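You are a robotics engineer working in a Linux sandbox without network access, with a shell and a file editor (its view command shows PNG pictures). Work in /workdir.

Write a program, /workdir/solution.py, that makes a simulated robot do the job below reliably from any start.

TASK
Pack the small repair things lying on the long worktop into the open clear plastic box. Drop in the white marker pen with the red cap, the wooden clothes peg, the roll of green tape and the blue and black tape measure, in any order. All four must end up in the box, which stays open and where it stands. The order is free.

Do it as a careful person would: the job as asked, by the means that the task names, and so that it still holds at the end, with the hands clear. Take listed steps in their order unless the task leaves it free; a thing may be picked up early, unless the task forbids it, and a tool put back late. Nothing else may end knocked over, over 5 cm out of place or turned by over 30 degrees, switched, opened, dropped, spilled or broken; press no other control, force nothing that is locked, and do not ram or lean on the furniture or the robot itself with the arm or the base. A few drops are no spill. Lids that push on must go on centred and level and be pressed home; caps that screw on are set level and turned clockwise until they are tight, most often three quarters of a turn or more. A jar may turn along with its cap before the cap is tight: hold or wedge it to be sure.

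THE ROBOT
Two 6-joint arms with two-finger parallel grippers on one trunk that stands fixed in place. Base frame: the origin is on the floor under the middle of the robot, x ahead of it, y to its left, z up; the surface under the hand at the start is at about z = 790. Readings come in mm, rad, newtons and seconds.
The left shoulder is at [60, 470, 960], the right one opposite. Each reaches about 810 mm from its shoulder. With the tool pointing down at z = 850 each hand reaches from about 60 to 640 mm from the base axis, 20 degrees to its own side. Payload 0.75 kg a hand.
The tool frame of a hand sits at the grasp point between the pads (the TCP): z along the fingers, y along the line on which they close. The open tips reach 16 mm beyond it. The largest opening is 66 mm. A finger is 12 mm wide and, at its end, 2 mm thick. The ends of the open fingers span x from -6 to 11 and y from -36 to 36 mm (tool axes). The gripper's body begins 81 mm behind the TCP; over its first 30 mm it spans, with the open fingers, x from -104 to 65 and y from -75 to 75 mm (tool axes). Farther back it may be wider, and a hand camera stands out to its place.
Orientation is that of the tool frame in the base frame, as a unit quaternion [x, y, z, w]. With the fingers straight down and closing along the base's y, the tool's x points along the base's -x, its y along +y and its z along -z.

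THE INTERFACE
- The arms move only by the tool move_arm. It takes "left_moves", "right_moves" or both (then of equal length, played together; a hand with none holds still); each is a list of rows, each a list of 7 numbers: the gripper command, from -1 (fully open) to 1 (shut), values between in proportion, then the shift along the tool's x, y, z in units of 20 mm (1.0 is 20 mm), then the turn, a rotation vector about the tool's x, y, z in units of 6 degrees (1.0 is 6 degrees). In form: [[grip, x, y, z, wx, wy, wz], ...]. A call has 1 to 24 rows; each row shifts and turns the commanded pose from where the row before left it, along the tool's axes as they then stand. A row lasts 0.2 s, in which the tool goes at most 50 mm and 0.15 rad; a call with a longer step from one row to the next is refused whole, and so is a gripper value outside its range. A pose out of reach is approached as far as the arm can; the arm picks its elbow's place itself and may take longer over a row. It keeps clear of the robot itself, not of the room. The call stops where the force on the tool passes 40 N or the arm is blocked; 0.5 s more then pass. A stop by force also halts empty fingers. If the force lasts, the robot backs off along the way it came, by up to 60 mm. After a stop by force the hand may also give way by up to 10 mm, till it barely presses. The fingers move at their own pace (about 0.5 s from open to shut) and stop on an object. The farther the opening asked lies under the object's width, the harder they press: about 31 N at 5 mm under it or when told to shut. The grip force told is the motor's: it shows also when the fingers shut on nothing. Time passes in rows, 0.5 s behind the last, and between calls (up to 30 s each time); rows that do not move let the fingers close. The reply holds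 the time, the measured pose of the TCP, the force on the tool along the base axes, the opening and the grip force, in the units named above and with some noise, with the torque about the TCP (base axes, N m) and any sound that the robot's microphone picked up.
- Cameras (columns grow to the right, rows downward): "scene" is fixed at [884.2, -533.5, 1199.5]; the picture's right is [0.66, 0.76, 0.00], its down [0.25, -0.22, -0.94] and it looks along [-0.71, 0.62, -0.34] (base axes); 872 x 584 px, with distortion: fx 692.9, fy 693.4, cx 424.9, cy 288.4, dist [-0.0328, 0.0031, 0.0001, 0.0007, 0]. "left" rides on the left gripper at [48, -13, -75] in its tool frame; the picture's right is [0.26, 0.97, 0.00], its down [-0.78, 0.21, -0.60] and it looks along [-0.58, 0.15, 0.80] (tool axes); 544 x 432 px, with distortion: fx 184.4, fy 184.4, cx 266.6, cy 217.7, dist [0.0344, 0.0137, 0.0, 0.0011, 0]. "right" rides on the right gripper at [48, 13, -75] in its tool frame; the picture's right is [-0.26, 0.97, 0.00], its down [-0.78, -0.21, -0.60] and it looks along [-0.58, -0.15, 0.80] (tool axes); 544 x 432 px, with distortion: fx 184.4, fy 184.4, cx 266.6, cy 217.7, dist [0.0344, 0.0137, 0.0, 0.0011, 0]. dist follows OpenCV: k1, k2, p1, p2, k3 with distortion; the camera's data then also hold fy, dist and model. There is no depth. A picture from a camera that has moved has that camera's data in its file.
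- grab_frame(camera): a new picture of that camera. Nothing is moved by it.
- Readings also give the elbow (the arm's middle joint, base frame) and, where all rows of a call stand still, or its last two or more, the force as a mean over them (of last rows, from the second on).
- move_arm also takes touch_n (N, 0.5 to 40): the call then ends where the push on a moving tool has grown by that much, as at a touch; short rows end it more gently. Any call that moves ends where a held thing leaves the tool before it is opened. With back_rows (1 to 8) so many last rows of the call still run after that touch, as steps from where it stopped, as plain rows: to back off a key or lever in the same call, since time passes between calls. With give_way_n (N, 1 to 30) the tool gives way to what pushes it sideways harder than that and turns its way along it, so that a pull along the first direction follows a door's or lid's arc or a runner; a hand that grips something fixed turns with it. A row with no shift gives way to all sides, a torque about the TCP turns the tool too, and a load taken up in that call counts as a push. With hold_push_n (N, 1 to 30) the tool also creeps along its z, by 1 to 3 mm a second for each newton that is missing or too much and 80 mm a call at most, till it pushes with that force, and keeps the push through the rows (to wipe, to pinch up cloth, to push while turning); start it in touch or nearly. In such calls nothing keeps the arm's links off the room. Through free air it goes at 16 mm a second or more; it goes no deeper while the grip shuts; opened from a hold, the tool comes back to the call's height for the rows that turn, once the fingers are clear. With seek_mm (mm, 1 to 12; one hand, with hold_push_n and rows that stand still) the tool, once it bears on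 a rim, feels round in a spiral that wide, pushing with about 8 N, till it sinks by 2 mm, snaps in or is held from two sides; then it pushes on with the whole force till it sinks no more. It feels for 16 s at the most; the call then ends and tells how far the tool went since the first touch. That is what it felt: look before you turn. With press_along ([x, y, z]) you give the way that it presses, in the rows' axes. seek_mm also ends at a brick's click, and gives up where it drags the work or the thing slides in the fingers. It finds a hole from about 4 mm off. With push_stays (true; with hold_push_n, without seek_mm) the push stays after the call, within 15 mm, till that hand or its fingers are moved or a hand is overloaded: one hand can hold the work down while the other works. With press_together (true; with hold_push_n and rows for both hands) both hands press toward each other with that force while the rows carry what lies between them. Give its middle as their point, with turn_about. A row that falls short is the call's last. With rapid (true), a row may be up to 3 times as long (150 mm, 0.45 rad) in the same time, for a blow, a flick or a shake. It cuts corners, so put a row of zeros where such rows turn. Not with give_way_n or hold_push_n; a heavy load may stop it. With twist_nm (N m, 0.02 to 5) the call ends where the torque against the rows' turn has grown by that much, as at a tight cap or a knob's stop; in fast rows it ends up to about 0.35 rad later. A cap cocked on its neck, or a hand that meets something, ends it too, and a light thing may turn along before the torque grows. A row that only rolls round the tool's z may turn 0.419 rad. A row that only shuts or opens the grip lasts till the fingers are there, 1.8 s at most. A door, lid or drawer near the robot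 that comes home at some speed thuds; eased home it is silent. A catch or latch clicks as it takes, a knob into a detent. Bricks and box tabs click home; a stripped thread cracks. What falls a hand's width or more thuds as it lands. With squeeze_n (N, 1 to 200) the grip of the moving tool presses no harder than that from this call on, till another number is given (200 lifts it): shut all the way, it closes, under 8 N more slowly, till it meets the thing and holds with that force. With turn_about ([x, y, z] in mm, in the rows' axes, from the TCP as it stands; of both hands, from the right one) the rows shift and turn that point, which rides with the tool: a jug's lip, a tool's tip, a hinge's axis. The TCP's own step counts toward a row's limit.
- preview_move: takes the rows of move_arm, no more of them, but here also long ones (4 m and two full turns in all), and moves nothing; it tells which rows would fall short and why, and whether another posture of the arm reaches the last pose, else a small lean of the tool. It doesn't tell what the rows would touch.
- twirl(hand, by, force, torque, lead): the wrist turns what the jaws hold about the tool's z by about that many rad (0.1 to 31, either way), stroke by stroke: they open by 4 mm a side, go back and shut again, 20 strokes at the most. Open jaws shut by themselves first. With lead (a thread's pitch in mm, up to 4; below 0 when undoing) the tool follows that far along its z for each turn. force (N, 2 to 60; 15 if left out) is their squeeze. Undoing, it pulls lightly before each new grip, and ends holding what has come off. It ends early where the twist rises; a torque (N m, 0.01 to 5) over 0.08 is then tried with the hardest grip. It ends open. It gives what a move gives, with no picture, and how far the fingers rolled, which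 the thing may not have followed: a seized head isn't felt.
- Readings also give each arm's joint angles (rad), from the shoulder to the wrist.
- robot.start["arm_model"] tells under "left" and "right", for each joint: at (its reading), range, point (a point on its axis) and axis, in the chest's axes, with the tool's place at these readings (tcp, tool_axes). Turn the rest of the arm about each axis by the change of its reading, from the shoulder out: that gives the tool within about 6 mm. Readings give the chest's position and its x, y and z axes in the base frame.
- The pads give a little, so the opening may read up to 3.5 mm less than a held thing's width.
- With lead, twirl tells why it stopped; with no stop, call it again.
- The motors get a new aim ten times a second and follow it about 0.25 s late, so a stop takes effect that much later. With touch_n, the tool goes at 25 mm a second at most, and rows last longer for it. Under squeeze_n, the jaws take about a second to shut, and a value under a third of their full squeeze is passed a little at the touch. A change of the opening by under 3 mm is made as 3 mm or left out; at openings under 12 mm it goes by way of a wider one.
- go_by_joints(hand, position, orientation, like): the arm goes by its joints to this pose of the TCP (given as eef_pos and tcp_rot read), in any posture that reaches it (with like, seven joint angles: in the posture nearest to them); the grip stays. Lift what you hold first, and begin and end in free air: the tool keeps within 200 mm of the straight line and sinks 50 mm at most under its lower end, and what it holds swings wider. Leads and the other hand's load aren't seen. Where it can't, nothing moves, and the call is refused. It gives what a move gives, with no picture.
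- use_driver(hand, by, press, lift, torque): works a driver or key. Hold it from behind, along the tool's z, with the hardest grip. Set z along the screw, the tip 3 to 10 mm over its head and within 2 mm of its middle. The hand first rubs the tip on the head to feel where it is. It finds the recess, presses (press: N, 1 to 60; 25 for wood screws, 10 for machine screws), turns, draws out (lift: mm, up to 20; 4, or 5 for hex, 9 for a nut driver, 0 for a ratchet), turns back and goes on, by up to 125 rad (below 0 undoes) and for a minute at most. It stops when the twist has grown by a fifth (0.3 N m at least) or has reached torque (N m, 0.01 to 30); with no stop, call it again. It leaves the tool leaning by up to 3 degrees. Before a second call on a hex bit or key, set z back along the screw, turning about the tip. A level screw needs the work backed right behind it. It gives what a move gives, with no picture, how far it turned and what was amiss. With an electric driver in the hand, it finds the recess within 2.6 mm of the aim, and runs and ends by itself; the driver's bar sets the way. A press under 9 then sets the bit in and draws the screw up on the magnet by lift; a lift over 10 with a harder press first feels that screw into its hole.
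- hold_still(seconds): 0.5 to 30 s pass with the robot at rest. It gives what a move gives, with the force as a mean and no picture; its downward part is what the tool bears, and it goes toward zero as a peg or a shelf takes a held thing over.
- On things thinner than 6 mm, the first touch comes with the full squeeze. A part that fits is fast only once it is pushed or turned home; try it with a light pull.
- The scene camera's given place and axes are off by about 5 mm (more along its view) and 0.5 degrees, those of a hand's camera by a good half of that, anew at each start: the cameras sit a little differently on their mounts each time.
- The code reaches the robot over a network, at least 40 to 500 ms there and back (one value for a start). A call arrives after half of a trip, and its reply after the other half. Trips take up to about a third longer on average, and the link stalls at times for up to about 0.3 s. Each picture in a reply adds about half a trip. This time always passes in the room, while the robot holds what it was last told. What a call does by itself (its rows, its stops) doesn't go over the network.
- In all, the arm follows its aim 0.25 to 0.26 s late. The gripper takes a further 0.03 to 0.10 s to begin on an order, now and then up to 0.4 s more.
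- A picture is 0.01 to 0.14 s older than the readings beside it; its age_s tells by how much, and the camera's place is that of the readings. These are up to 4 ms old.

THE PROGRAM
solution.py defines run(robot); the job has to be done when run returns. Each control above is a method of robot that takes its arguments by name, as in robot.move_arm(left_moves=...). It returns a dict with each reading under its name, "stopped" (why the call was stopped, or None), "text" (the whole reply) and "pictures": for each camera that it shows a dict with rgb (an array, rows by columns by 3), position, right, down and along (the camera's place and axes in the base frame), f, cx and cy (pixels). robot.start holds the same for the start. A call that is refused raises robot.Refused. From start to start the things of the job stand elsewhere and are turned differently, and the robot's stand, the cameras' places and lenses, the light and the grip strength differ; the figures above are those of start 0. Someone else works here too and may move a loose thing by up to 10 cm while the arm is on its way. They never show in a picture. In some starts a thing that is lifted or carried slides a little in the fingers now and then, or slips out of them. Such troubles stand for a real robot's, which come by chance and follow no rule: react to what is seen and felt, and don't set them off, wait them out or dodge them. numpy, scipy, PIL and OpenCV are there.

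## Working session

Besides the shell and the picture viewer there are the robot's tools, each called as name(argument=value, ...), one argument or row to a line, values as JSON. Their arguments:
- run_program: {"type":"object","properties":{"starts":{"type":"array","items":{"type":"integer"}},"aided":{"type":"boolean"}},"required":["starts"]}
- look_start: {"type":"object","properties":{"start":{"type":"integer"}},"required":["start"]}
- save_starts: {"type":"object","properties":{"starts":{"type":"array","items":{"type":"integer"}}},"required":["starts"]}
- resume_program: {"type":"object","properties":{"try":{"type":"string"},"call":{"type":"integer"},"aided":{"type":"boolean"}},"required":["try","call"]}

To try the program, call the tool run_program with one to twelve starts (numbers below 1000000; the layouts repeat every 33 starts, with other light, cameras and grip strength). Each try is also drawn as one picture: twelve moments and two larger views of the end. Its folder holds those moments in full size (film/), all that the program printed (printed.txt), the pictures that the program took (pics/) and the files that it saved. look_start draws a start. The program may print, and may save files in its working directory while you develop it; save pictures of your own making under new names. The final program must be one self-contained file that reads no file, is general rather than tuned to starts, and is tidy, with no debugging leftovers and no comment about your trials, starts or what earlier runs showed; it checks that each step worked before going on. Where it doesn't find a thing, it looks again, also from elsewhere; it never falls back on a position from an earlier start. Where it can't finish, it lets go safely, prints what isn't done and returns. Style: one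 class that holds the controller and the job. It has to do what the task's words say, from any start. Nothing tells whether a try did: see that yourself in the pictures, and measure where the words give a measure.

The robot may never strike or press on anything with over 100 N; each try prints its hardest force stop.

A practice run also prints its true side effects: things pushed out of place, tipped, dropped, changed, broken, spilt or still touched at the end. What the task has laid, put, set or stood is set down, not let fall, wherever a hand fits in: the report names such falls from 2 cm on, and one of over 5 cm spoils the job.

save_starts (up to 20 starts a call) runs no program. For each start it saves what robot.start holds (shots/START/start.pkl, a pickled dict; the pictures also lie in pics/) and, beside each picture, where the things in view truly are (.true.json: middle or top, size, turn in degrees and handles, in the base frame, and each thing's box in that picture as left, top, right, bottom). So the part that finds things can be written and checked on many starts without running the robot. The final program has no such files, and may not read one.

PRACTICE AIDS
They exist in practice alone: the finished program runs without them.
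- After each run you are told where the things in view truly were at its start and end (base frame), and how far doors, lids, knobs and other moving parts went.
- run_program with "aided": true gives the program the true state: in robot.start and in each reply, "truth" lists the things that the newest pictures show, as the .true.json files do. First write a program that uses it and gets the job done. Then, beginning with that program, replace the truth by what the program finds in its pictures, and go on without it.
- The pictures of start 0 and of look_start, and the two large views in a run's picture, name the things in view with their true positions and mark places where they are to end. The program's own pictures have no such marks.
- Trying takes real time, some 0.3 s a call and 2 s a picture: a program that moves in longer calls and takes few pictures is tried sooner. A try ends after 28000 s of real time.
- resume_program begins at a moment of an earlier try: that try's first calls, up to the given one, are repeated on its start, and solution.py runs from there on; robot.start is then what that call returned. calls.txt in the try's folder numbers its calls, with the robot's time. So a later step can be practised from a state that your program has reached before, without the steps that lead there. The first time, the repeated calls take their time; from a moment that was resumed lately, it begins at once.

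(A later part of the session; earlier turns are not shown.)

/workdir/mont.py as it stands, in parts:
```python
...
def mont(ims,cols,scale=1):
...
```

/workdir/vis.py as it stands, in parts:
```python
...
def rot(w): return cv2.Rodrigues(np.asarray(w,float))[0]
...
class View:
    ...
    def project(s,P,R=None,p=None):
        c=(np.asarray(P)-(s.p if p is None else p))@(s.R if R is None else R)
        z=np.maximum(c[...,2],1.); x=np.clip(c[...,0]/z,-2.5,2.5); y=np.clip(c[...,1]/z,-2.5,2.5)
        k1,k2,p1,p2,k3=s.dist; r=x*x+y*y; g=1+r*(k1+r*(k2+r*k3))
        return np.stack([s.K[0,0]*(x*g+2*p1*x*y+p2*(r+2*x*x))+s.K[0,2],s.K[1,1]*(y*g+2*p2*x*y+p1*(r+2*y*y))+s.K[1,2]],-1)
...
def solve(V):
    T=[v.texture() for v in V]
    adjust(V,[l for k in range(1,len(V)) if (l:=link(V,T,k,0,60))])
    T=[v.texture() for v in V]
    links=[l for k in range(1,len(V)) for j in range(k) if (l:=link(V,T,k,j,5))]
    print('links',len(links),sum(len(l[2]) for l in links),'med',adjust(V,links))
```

```bash
cd /workdir; head -46 runs/007_start2/printed.txt; ls runs/007_start2
```

```text
left 305.84510785690196 299.9794326283054 199.71852693228038
right 305.8738465446171 300.0208659410208 199.71084096763502
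r [ 300. -330. 1050.] [ 0.   0.3 -1.4] [ -5  -1   5   8  -7 -11] lag [  2 -13   5  -8   1   4] [-1 -1  1  0 -1 -1]
l [ 300.  330. 1050.] [-2.9  2.  -0.7] [  5 -13  15  -5  -4   9] lag [-1  0 -5  5 10 -2] [ 1 -1  1  0  1  1]
l [ 330.  300. 1000.] [ 1.6 -1.3 -0.2] [ 1  9 -9 -2  4 -5] lag [ -8  19 -16   9  -5 -11] [-1  1 -1  1 -1 -1]
l [ 330.  300. 1000.] [ 0.5 -1.3 -1.4] [-4  7 -3  2  0  3] lag [ -4 -16   7   7  -5   0] [-1 -1  1  1 -1  1]
l [420. 300. 980.] [0.1 0.  0.6] [ 3  0 -2 -8  2 -1] lag [ -1  12 -11  15  -7 -13] [ 1  1 -1  1 -1 -1]
l [420. 300. 980.] [ 0.5 -0.3 -0.6] [-1  2 -1  2 -2  2] lag [-6 10 10 12 -5  0] [-1  1  1  1 -1  1]
l [430. 160. 980.] [-0.5  2.3  2.1] [ 0 -5 -1  6 11 -4] lag [ -6  14 -10   6  -4   3] [-1  1 -1  1  1  1]
l [430. 160. 980.] [ 0.4 -2.5  0.2] [-2  4 -6 -2 -1  8] lag [ -4  10  -3   5 -15  -4] [-1  1 -1 -1 -1  1]
l [340. 150. 980.] [ 1.6  0.2 -1.2] [ -2   3  -1  10  -3 -13] lag [-2  7 -2 -6  1 -5] [-1  1 -1 -1  1 -1]
l [340. 150. 980.] [-0.3 -0.3 -0.9] [-2  2  1  1 -1  2] lag [  5 -23  -3  -7   1   7] [ 1 -1 -1 -1  1  1]
l [320.  10. 980.] [-1.7  2.7 -0.4] [ -1 -11  19   0  -6  -1] lag [  0  16 -22  -3   7   9] [-1  1 -1  1  1  1]
l [320.  10. 980.] [ 0.4 -1.4  0.7] [ -1   7 -14   1   9   4] lag [ 1  9 -8 -5 -2  5] [-1  1 -1  1  1  1]
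l [420.  30. 980.] [ 0.8  0.4 -6.3] [ 4 11  0 -9  0  2] lag [  3 -30  12   4 -13   2] [ 1 -1  1  1 -1  1]
l [420.  30. 980.] [ 0.1 -0.5 -0.9] [ 0  0  4 -1 -7 -6] lag [ -4 -30   9   5  -6  -6] [-1 -1  1  1 -1 -1]
l [490.  70. 910.] [0.3 0.8 7.3] [  1 -12  -2   0   7   5] lag [  1  10  -9   1  -1 -11] [ 1  1 -1 -1  1 -1]
l [490.  70. 910.] [-0.9 -1.6  0. ] [-3 -3  7 -1 -9 -6] lag [-2 13  4  2 -4 -5] [-1  1  1 -1 -1 -1]
l [470.  30. 910.] [  0.7   1.1 -10.9] [ 1 22 -6  3  4  3] lag [  2 -36  10   0  -8   6] [ 1 -1  1 -1 -1  1]
l [470.  30. 910.] [-1.8 -1.5 -0.8] [ -5   1   1   5  -1 -13] lag [  2 -37   9  -5  -6   5] [-1 -1  1 -1 -1 -1]
l [460.  30. 910.] [ 3.2  1.2 11.2] [  5 -19   1   1  -3  14] lag [  3  10 -11  -6   9   5] [ 1  1 -1 -1  1  1]
l [460.  30. 910.] [-0.7 -1.7 -0.2] [ -1  12 -21  -5  18  -6] lag [-2 -1  9 -2 -9 -4] [-1  1 -1 -1  1 -1]
l [460. 120. 900.] [-2.7  1.8 -8.2] [  1   5  19  -4 -10   1] lag [ -3 -34  10   6   1  -5] [-1 -1  1  1  1 -1]
l [460. 120. 900.] [ 0.7 -0.9  0.4] [-1  0 -2  3 -4 -4] lag [ -1 -34  -8   3   5  -1] [-1 -1 -1  1  1 -1]
l [440.  70. 900.] [1.7 0.4 8.5] [  3 -11  -7   0   7   9] lag [-4  5 -1  3 -3  4] [-1  1 -1  1  1  1]
l [440.  70. 900.] [ 0.9 -1.1 -1.1] [-1  6 -7  4 -1 -2] lag [ -2  -1  26   0 -14  -8] [-1  1  1  1 -1 -1]
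l [440. 120. 900.] [-2.6  1.2 -6.8] [ -2   4  17   2 -10  -7] lag [  6 -32   9  -2  -3  -1] [ 1 -1  1  1 -1 -1]
l [440. 120. 900.] [-0.1  0.6  1.2] [ 1 -5  4 -2 -1  5] lag [  4 -28 -15  -4  10   8] [ 1 -1 -1 -1  1  1]
l [290.   0. 900.] [ 0.9 -1.9  5.2] [-3 -5 -7  8  2 -8] lag [ 1  5 -7 -8 -4 16] [-1  1 -1  1 -1  1]
l [290.   0. 900.] [ 0.7  0.2 -1.1] [ 2  1  2  0 -4  7] lag [  6   4  11 -12   0   9] [ 1  1  1 -1 -1  1]
l [280. -40. 900.] [1.  0.5 1.3] [ 3 -1 -2 -2  4  3] lag [  3   5  -7 -10  -4   6] [ 1  1 -1 -1 -1  1]
l [280. -40. 900.] [-0.1  0.6 -1.2] [ -1   0   5   4  -3 -10] lag [ -2   6   9 -11  -1   2] [-1  1  1  1 -1 -1]
l [250. -50. 900.] [-1.1  0.8  0.3] [-1 -6 10  0 -4  8] lag [  0  12 -21 -15  15   9] [-1  1 -1 -1  1  1]
l [250. -50. 900.] [ 0.7  0.2 -0.2] [ 2  4 -7 -3  6  2] lag [  3   7 -14 -12   9  -8] [ 1  1 -1 -1  1 -1]
l [280.   0. 900.] [-1.4 -1.  -7.2] [-3 15 -3 -1 -3 -5] lag [  6 -36   8 -11  -1  -2] [ 1 -1  1 -1 -1 -1]
l [280.   0. 900.] [-1.1  1.2  0.9] [ 0 -4  4 -2  4  3] lag [  6 -32   5  -9   7   8] [ 1 -1  1 -1  1  1]
l [350. 200. 880.] [ 0.8 -3.2  4.5] [-2 -8 -5 -5 -3 -5] lag [  8 -24   9  -3  -2  14] [ 1 -1  1 -1 -1  1]
l [350. 200. 880.] [0.5 1.7 2.1] [ 4 -6  1  0  5 10] lag [ 4 10  9  1  5  4] [1 1 1 1 1 1]
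l [540. 140. 900.] [ 0.2  1.7 -1.1] [ 5 -1  4 -9 -1  8] lag [ -1  10 -15  10   6  -4] [ 1  1 -1  1  1  1]
l [540. 140. 900.] [ 0.2 -1.2  0.5] [ -4   3  -6   8   3 -10] lag [-3  8 -9  2  3 -8] [-1  1 -1  1  1 -1]
l [ 350.  200. 1000.] [-1.9 -1.  -4.4] [ -8  -2  17   6 -18 -15] lag [  5 -19  -6  -7  21   7] [-1 -1  1 -1  1 -1]
l [ 300.  380. 1010.] [0.4 0.  3.6] [ 8 -7 -6 -9  3 19] lag [  3 -11   0   2  18   1] [ 1 -1  1 -1  1  1]
l [ 300.  380. 1010.] [-2.   1.5  2.3] [  6 -10   0  -5   9  -4] lag [-3 -2 -1  7  9 -8] [ 1 -1  1 -1  1 -1]
l [ 300.  380. 1010.] [ 0.4 -1.2 -3.2] [-5 10  2  2 -4  6] lag [-4 16 -3  9  1 -1] [-1  1  1  1 -1  1]
l [ 300.  380. 1010.] [ 1.7 -1.6 -4.5] [-5 16  2  1 -9 -5] lag [ 0  1 -5  8 10  4] [-1  1  1  1 -1  1]
l [ 300.  330. 1050.] [0.  1.7 6.3] [  3 -12 -10   3  10  -3] lag [ -3  12 -14   5  13  -7] [-1  1 -1  1  1 -1]
calls.txt
film
film.png
pics
printed.txt
solution.py
```

```bash
cd /workdir; cat > t3.py <<'E'
from vis import *; from mont import *; import glob,json,os
def load(run):
    out=[]
    for f in sorted(glob.glob(f'{run}/pics/*.json')):
        if 'true' in f: continue
        p=json.load(open(f)); p['rgb']=cv2.imread(f[:-4]+'png')[:,:,::-1].copy()
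        out.append((os.path.basename(f)[:-5],p))
    return out
if __name__=='__main__':
    P=load('runs/007_start2')[3:]
    V=[View(p,n.split('_')[1]) for n,p in P]
    S=[V[0]]+[v for v in V if v.name!='scene']
    solve(S)
    for v in V[1:]:
        if v.name=='scene': v.R,v.p=V[0].R,V[0].p
    pickle.dump(V,open('v/geo.pkl','wb'))
    for k,v in enumerate(V): print(k,v.name,np.round(v.p-v.p0,1),end='; ')
E
python3 t3.py
cat > t4.py <<'E'
from vis import *; from mont import *
V=pickle.load(open('v/geo.pkl','rb'))
MR=np.array([[0.26,0.97,0],[-0.78,0.21,-0.60],[-0.58,0.15,0.80]]).T; u,_,vt=np.linalg.svd(MR); MR=u@vt
ims=[]
for k,ax,off in ((19,0,1),(21,1,0),(23,1,0)):
    s,h=V[k],V[k+1]
    R=h.R@MR.T; p=h.p-R@[48,-13,-75]
    a=np.arange(-130,130,0.4); b=np.arange(-190,40,0.4)
    A,B=np.meshgrid(a,b)
    P=p+A[...,None]*R[:,ax]+B[...,None]*R[:,2]+off*45*R[:,1]*np.sign((s.p-p)@R[:,1])
    print(k,R.T@(s.p-p))
    im=cv2.remap(s.rgb[:,:,::-1],s.project(P).astype(np.float32),None,cv2.INTER_CUBIC)
    im=np.uint8(255*(im/255.)**0.6)
    for t in range(-120,130,20):
        cv2.line(im,(int((t+130)/0.4),0),(int((t+130)/0.4),600),(0,255,255) if t else (0,0,255),1); cv2.putText(im,str(t),(int((t+130)/0.4),570),0,0.4,(0,0,255),1)
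    for t in range(-180,40,20):
        cv2.line(im,(0,int((t+190)/0.4)),(700,int((t+190)/0.4)),(0,255,255) if t else (0,0,255),1); cv2.putText(im,str(t),(0,int((t+190)/0.4)),0,0.4,(0,0,255),1)
    ims.append(im)
cv2.imwrite('v/a.png',mont(ims,3))
E
python3 t4.py
```

```text
links 227 14633 med 0.5703040111086809
0 scene [ 0.9 -7.1 -6.7]; 1 left [ 2.2 -5.1  3.9]; 2 left [-2.  -4.4  4.1]; 3 left [-2.3 -2.2  4. ]; 4 left [ 1.6 -3.5  3.9]; 5 left [ 0.7 -1.3  3.9]; 6 left [-2.3  0.1  3.7]; 7 left [-2.4 -1.5  5.4]; 8 left [-1.3  1.7  4.1]; 9 left [0.7 3.8 4.6]; 10 left [ 0.3 -2.2  5.9]; 11 left [ 0.9 -0.4  6.4]; 12 left [ 1.1 -2.2  6.4]; 13 left [ 1.  -2.4  6.1]; 14 left [2.  0.2 4.6]; 15 left [ 3.3 -0.   5.3]; 16 left [ 3.4 -1.6  6.8]; 17 left [ 1.5 -4.1  5.4]; 18 left [-3.6 -1.8  5.1]; 19 scene [ 0.9 -7.1 -6.7]; 20 left [ 2.1 -5.   3.8]; 21 scene [ 0.9 -7.1 -6.7]; 22 left [0.  0.1 0.1]; 23 scene [ 0.9 -7.1 -6.7]; 24 left [0.1 0.3 0.1]; 25 scene [ 0.9 -7.1 -6.7]; 26 left [-0.2 -0.4 -0.1]; 27 right [ 0.2 11.5 -1.5]; 28 right [2.3 7.4 0.1]; 29 right [-0.3  5.6 -0.9]; 30 right [-3.1  6.9 -1.8]; 31 right [-6.8  5.4 -2.3]; 19 [  50.35168409  388.01686476 -131.64549644]
21 [-384.77535528   37.44885757 -133.47799541]
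23 [-387.24890989   50.18577513 -135.97690962]
```

View /workdir/v/a.png

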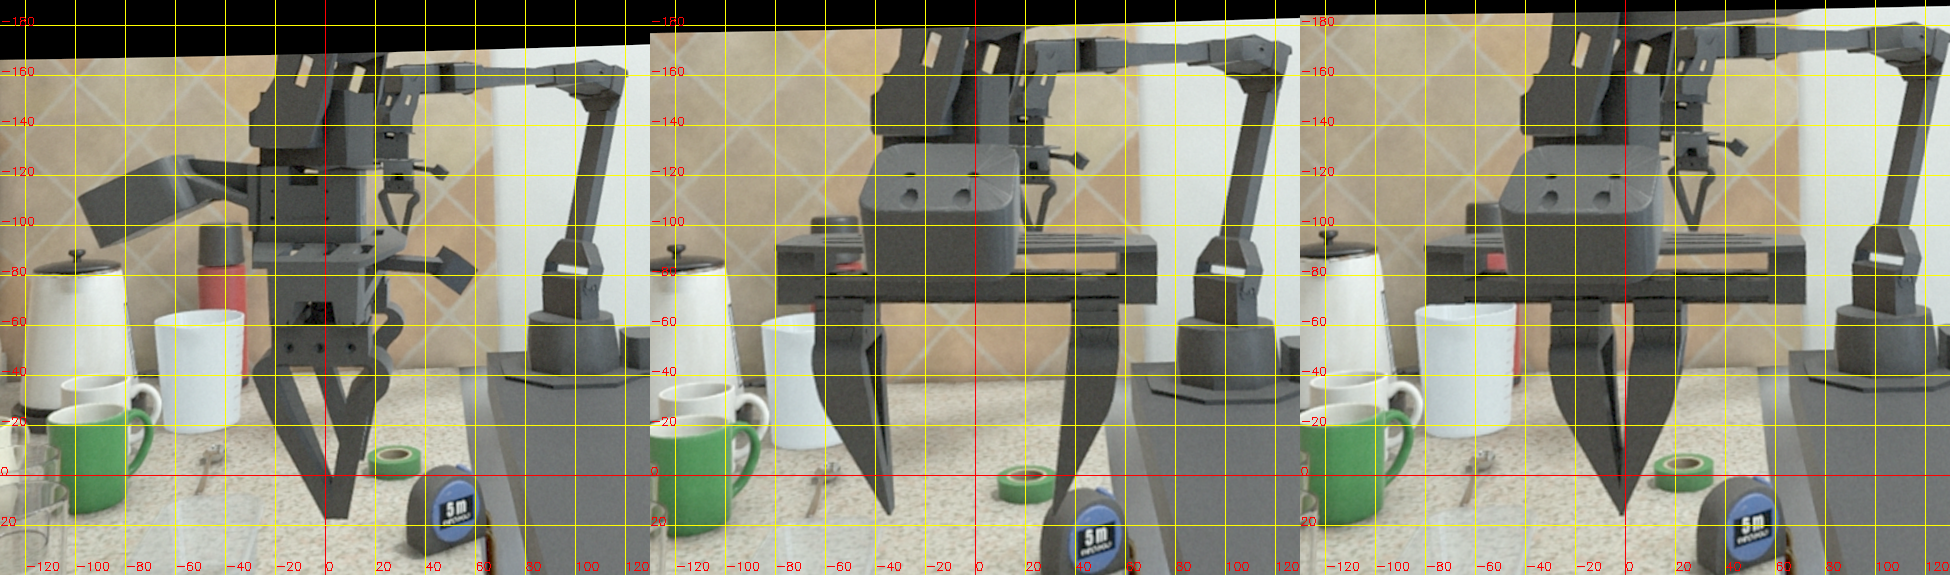

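```bash
cd /workdir; cat > t5.py <<'E'
from vis import *; from mont import *
V=pickle.load(open('v/geo.pkl','rb'))
def grid(im,a0,b0,res,st=10):
    for t in range(-200,201,st):
        x=int((t-a0)/res); y=int((t-b0)/res)
        cv2.line(im,(x,0),(x,12),(0,0,255),1); cv2.line(im,(0,y),(12,y),(0,0,255),1)
        if t%20==0: cv2.putText(im,str(t),(x-8,24),0,0.4,(0,0,255),1); cv2.putText(im,str(t),(14,y+4),0,0.4,(0,0,255),1)
def avg(ks,c,yaw,z,W,H,res):
    A,B=np.meshgrid(np.arange(-W,W,res),np.arange(-H,H,res)); R=rot([0,0,np.radians(yaw)])
    P=np.array([*c,z])+A[...,None]*R[:,0]+B[...,None]*R[:,1]
    acc=0;w=0
    for k in ks:
        v=V[k]; uv=v.project(P).astype(np.float32)
        m=cv2.remap(v.free.astype(np.float32),uv,None,cv2.INTER_LINEAR)[...,None]
        im=cv2.remap(v.rgb[:,:,::-1].astype(np.float32),uv,None,cv2.INTER_CUBIC)
        acc=acc+m*im/np.median(v.rgb[:150],axis=(0,1))[::-1];w=w+m
    im=np.uint8(np.clip(128+(acc/(w+1e-6)-1.05)*420,0,255)); grid(im,-W,-H,res); return im
ks=[3,6,7,8,9,10,11,12,30,31]
ims=[avg(ks,(451,74),94,z,105,70,0.33) for z in (851,847,792)]
ims+=[V[k].rgb[:300,:,::-1] for k in (9,11,31)]
ims[3:]=[cv2.resize(i,None,fx=1.17,fy=1.17) for i in ims[3:]]
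cv2.imwrite('v/a.png',mont(ims,3))
cv2.imwrite('v/b.png',mont([V[k].rgb[:230,100:480,::-1] for k in (13,14,15,16,29,27,17,18,28)],3,1.6))
E
python3 t5.py
```

```text
(no output)
```

View /workdir/v/a.png

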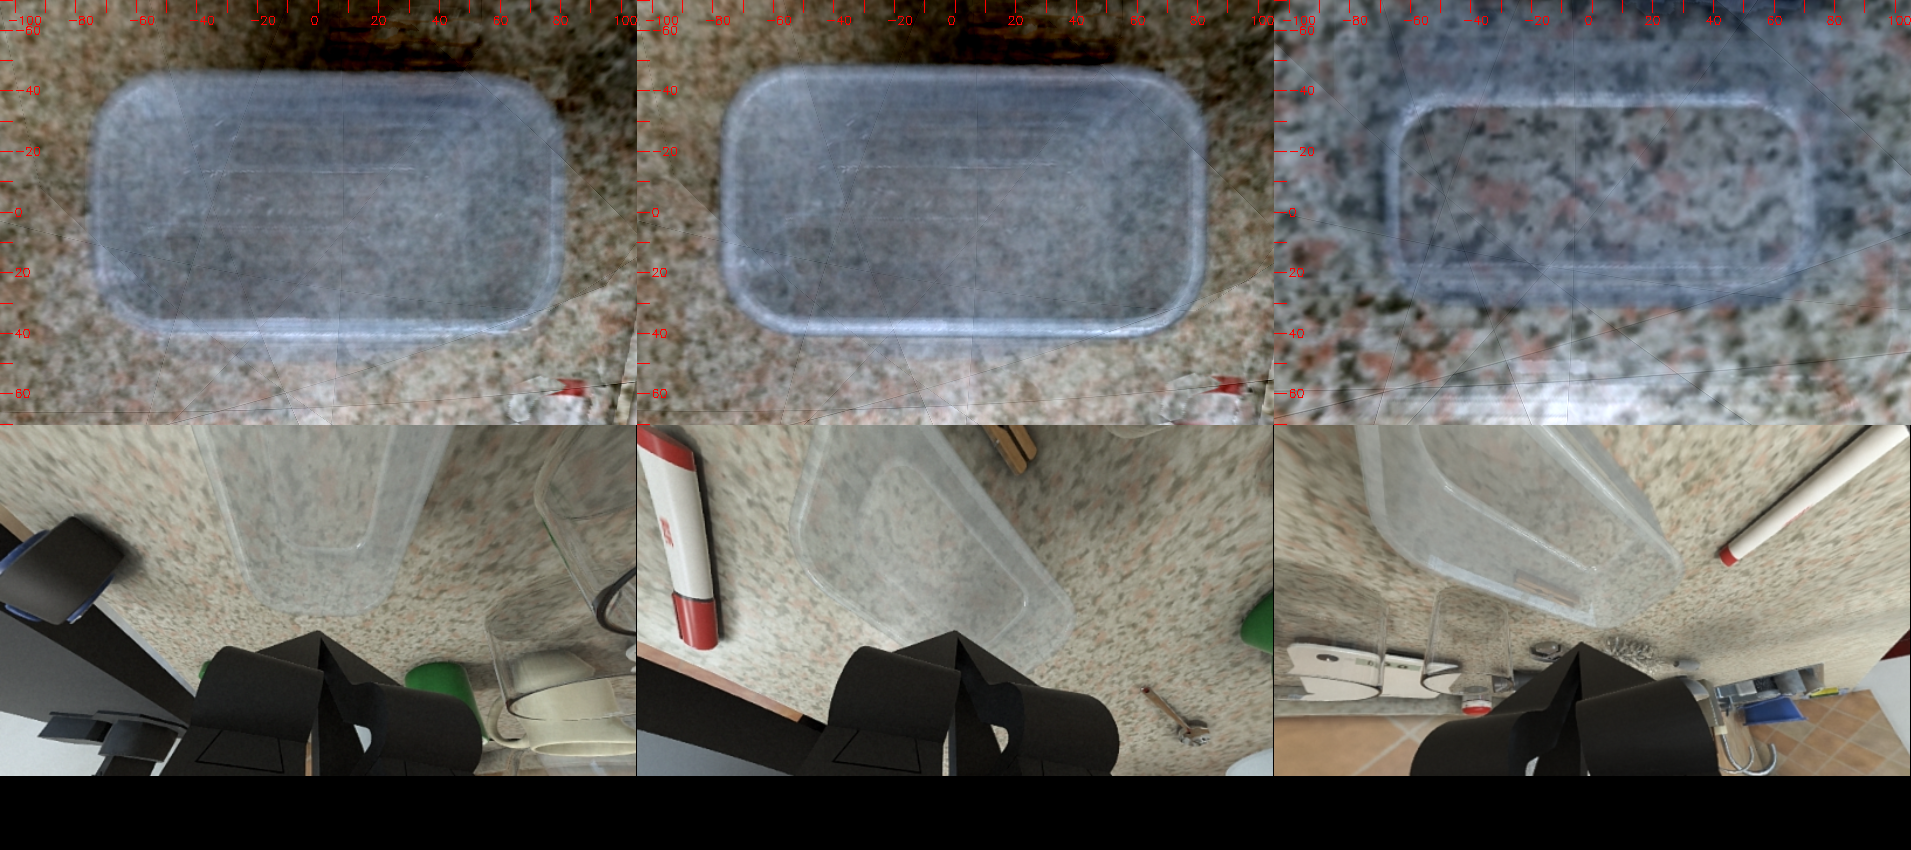

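View /workdir/v/b.png

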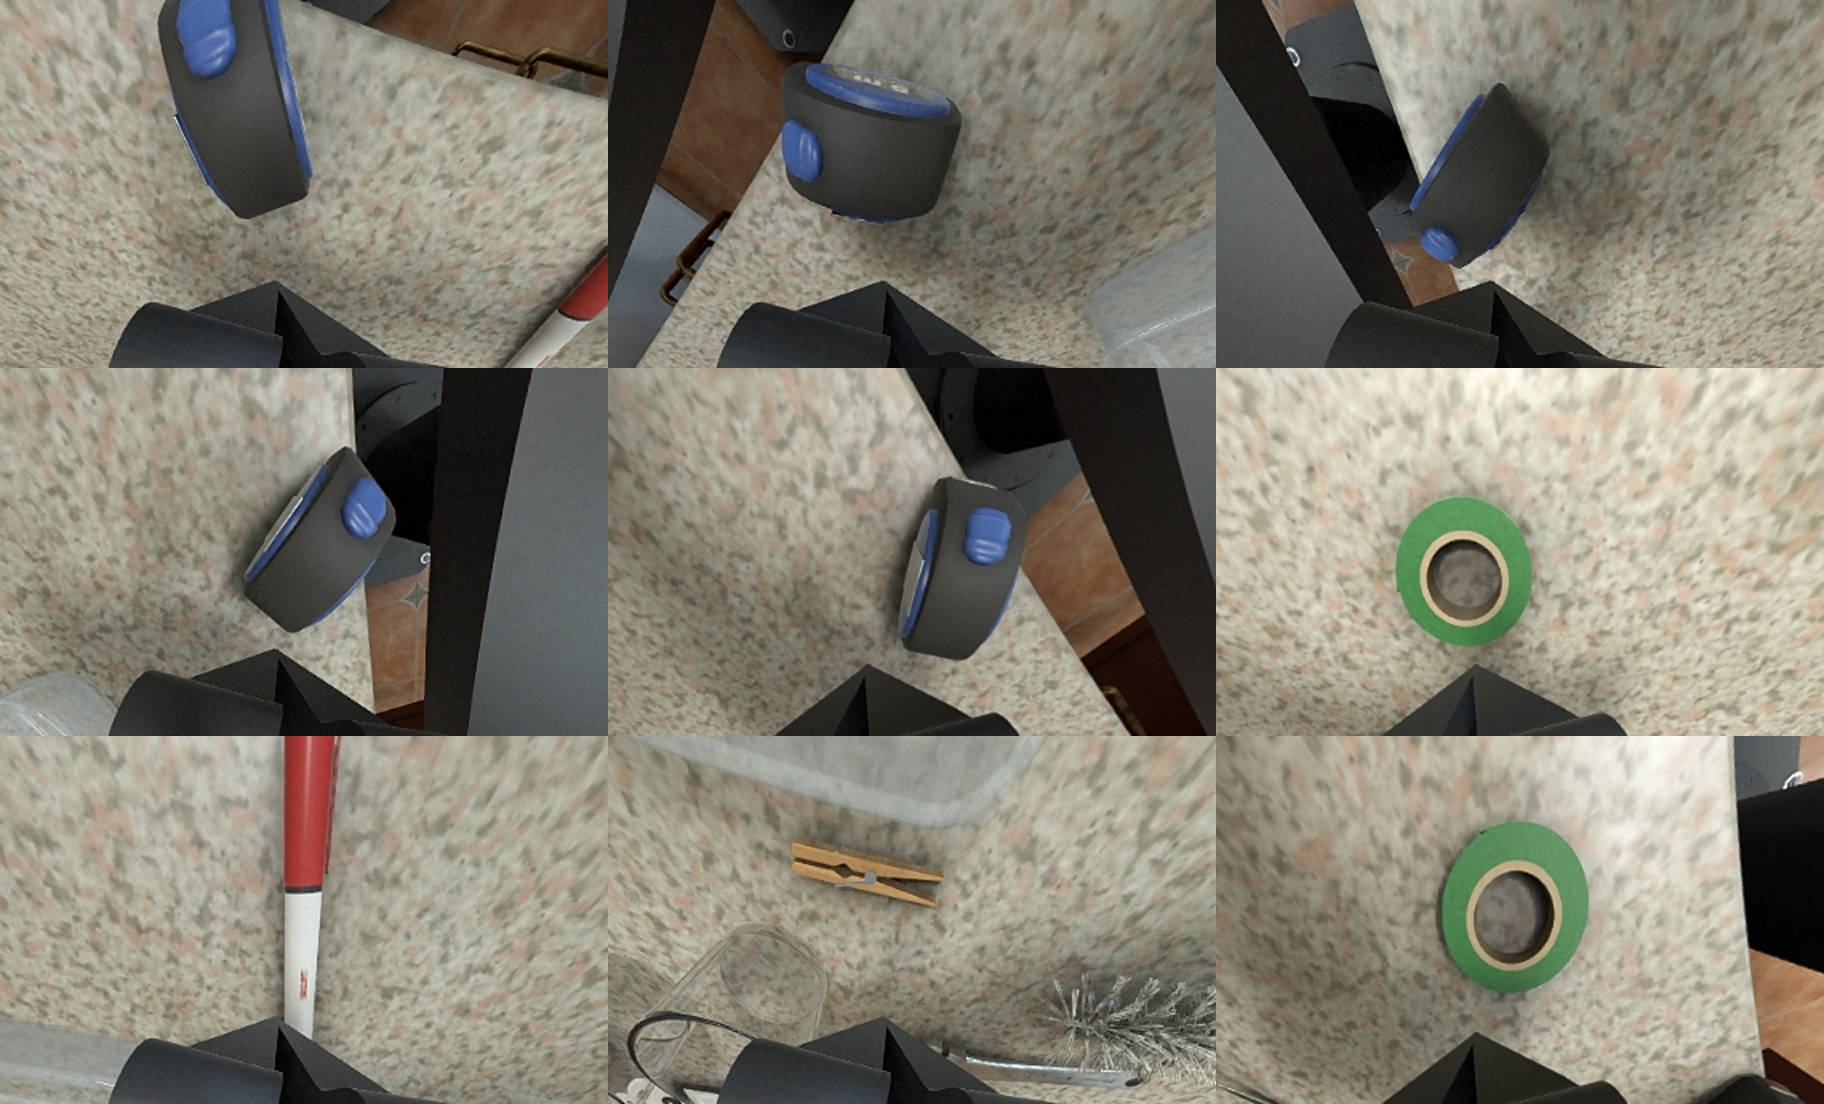

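```bash
cd /workdir; cat > t6.py <<'E'
from vis import *; from mont import *; import json
np.set_printoptions(precision=2,suppress=True,linewidth=200)
crops=[];rows={}
for s in range(40):
    d=pickle.load(open(f'shots/{s}/start.pkl','rb'))
    for c in ('scene','left','right'):
        v=View(d['pictures'][c],c)
        g=np.stack(np.meshgrid(np.arange(330,560,6),np.arange(-300,300,6),[790.]),-1).reshape(-1,3)
        uv=v.project(g).round().astype(int); h,w=v.gray.shape
        uv=uv[(uv[:,0]>=0)&(uv[:,0]<w)&(uv[:,1]>=0)&(uv[:,1]<(h if c=='scene' else 150))]
        if len(uv)<200: continue
        L=np.log(cv2.GaussianBlur(v.rgb,(0,0),0.7).astype(np.float32)+8)
        F=np.stack([L[...,0]-L[...,1],L[...,2]-L[...,1],L[...,1]],-1)
        t=F[uv[:,1],uv[:,0]]; ref=np.median(t,0); F=F-ref
        rows.setdefault('ref'+c[0],[]).append(ref); rows.setdefault('t05'+c[0],[]).append(np.percentile(t-ref,8,axis=0)); rows.setdefault('t95'+c[0],[]).append(np.percentile(t-ref,92,axis=0))
        for th in json.load(open(f'shots/{s}/pics/000_{c}.true.json'))['things']:
            if 'box' not in th or c!='scene': continue
            l,tp,r,b=th['box']; P=F[max(tp,0):b,max(l,0):r].reshape(-1,3)
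            def top(key,fr): k=np.argsort(-key)[:max(3,int(len(P)*fr))]; return np.median(P[k],0)
            n=th['name']
            if n=='marker pen': rows.setdefault('red',[]).append(top(P[:,0],0.08)); rows.setdefault('white',[]).append(top(P[:,2],0.1))
            if n=='clothes peg': rows.setdefault('peg',[]).append(top(P[:,0]-P[:,1],0.25))
            if n=='insulating tape': rows.setdefault('green',[]).append(top(-P[:,0],0.5))
            if n=='tape measure':
                rows.setdefault('blue',[]).append(top(P[:,1],0.08)); rows.setdefault('dark',[]).append(top(-P[:,2],0.6))
                if r-l>58: crops.append(cv2.resize(v.rgb[max(tp-4,0):b+4,max(l-4,0):r+4,::-1],(240,240),interpolation=cv2.INTER_CUBIC))
            if n=='food box': rows.setdefault('box',[]).append(top(P[:,1],0.7))
for k,r in rows.items():
    r=np.array(r); print(f'{k:6s}',r.min(0),np.median(r,0),r.max(0))
cv2.imwrite('v/a.png',mont(crops[:12],6))
E
python3 t6.py
```

```text
refs   [-0.06 -0.17  4.65] [ 0.02 -0.1   4.97] [ 0.07 -0.03  5.16]
t05s   [-0.09 -0.09 -0.81] [-0.05 -0.04 -0.34] [-0.03 -0.02 -0.18]
t95s   [0.03 0.04 0.1 ] [0.04 0.06 0.14] [0.05 0.13 0.31]
red    [ 0.53 -0.05 -1.4 ] [ 0.85  0.03 -0.94] [ 0.94  0.08 -0.6 ]
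white  [-0.07  0.04  0.19] [-0.04  0.08  0.38] [0.   0.13 0.53]
box    [-0.09  0.02 -0.1 ] [-0.04  0.06  0.01] [-0.02  0.14  0.19]
peg    [ 0.05 -0.4  -1.23] [ 0.21 -0.27 -0.64] [ 0.3  -0.02 -0.12]
green  [-0.6  -0.45 -0.91] [-0.46 -0.38 -0.58] [-0.15  0.1   0.06]
blue   [-0.36  0.26 -1.12] [-0.2   0.44 -0.75] [-0.09  0.58 -0.41]
dark   [-0.06 -0.02 -1.45] [-0.02  0.06 -1.05] [ 0.04  0.11 -0.83]
refl   [-0.08 -0.18  4.81] [ 0.02 -0.1   4.99] [0.08 0.   5.32]
t05l   [-0.41 -0.34 -0.82] [-0.04 -0.03 -0.35] [-0.02 -0.02 -0.14]
t95l   [0.03 0.02 0.08] [0.04 0.05 0.13] [0.06 0.11 0.18]
refr   [-0.06 -0.2   4.87] [ 0.02 -0.1   5.11] [ 0.07 -0.02  5.29]
t05r   [-0.04 -0.04 -0.86] [-0.02 -0.03 -0.4 ] [-0.01 -0.02 -0.11]
t95r   [0.03 0.01 0.06] [0.05 0.03 0.09] [0.14 0.12 0.18]
```

View /workdir/v/a.png

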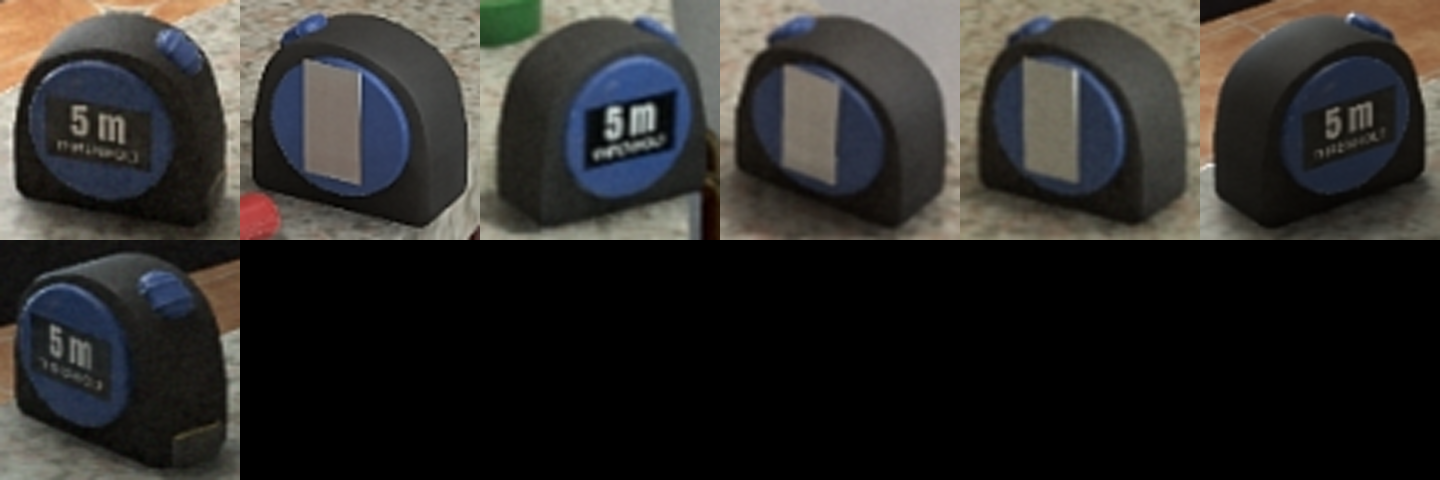

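```bash
cd /workdir; cat > t7.py <<'E'
from vis import *; from mont import *
ims=[]
for s in (5,9,15,19):
    d=pickle.load(open(f'shots/{s}/start.pkl','rb'))
    c='left'
    v=View(d['pictures'][c],c)
    P=np.array(d[c+'_eef_pos']);R=Rotation.from_quat(d[c+'_tcp_rot']).as_matrix()
    print(R.T@(v.p-P),v.K[0,0],v.dist, np.round(R.T@v.R,3).tolist())
    im=cv2.resize(np.uint8(255*(v.rgb[130:330,130:430,::-1]/255.)**0.5),None,fx=3,fy=3,interpolation=cv2.INTER_CUBIC)
    for sg in (-1,1):
        for x,y in ((-3,0),(9,0),(9,2)):
            q=v.project(P+np.array([[x,sg*(33+y),16],[{-3:-23,9:23}[x],sg*(33+y*12),-30]])@R.T)
            q=((q-130+.5)*3).astype(int); cv2.line(im,tuple(q[0]),tuple(q[1]),(0,0,255),1)
    ims.append(im)
cv2.imwrite('v/a.png',mont(ims,2))
E
python3 t7.py
```

```text
[ 48.74636737 -13.15363263 -74.2891218 ] 184.4 [0.0344 0.0137 0.     0.0011 0.    ] [[0.255, -0.776, -0.577], [0.967, 0.206, 0.151], [0.001, -0.596, 0.803]]
[ 48.24523087 -12.00635884 -74.11028974] 184.4 [0.0344 0.0137 0.     0.0011 0.    ] [[0.254, -0.776, -0.577], [0.967, 0.203, 0.153], [-0.001, -0.597, 0.802]]
[ 47.71836632 -13.20132817 -74.12255021] 184.4 [0.0344 0.0137 0.     0.0011 0.    ] [[0.258, -0.776, -0.575], [0.966, 0.205, 0.156], [-0.003, -0.596, 0.803]]
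[ 47.36757224 -13.44805235 -74.20507387] 184.4 [0.0344 0.0137 0.     0.0011 0.    ] [[0.257, -0.776, -0.576], [0.966, 0.205, 0.155], [-0.002, -0.597, 0.802]]
```

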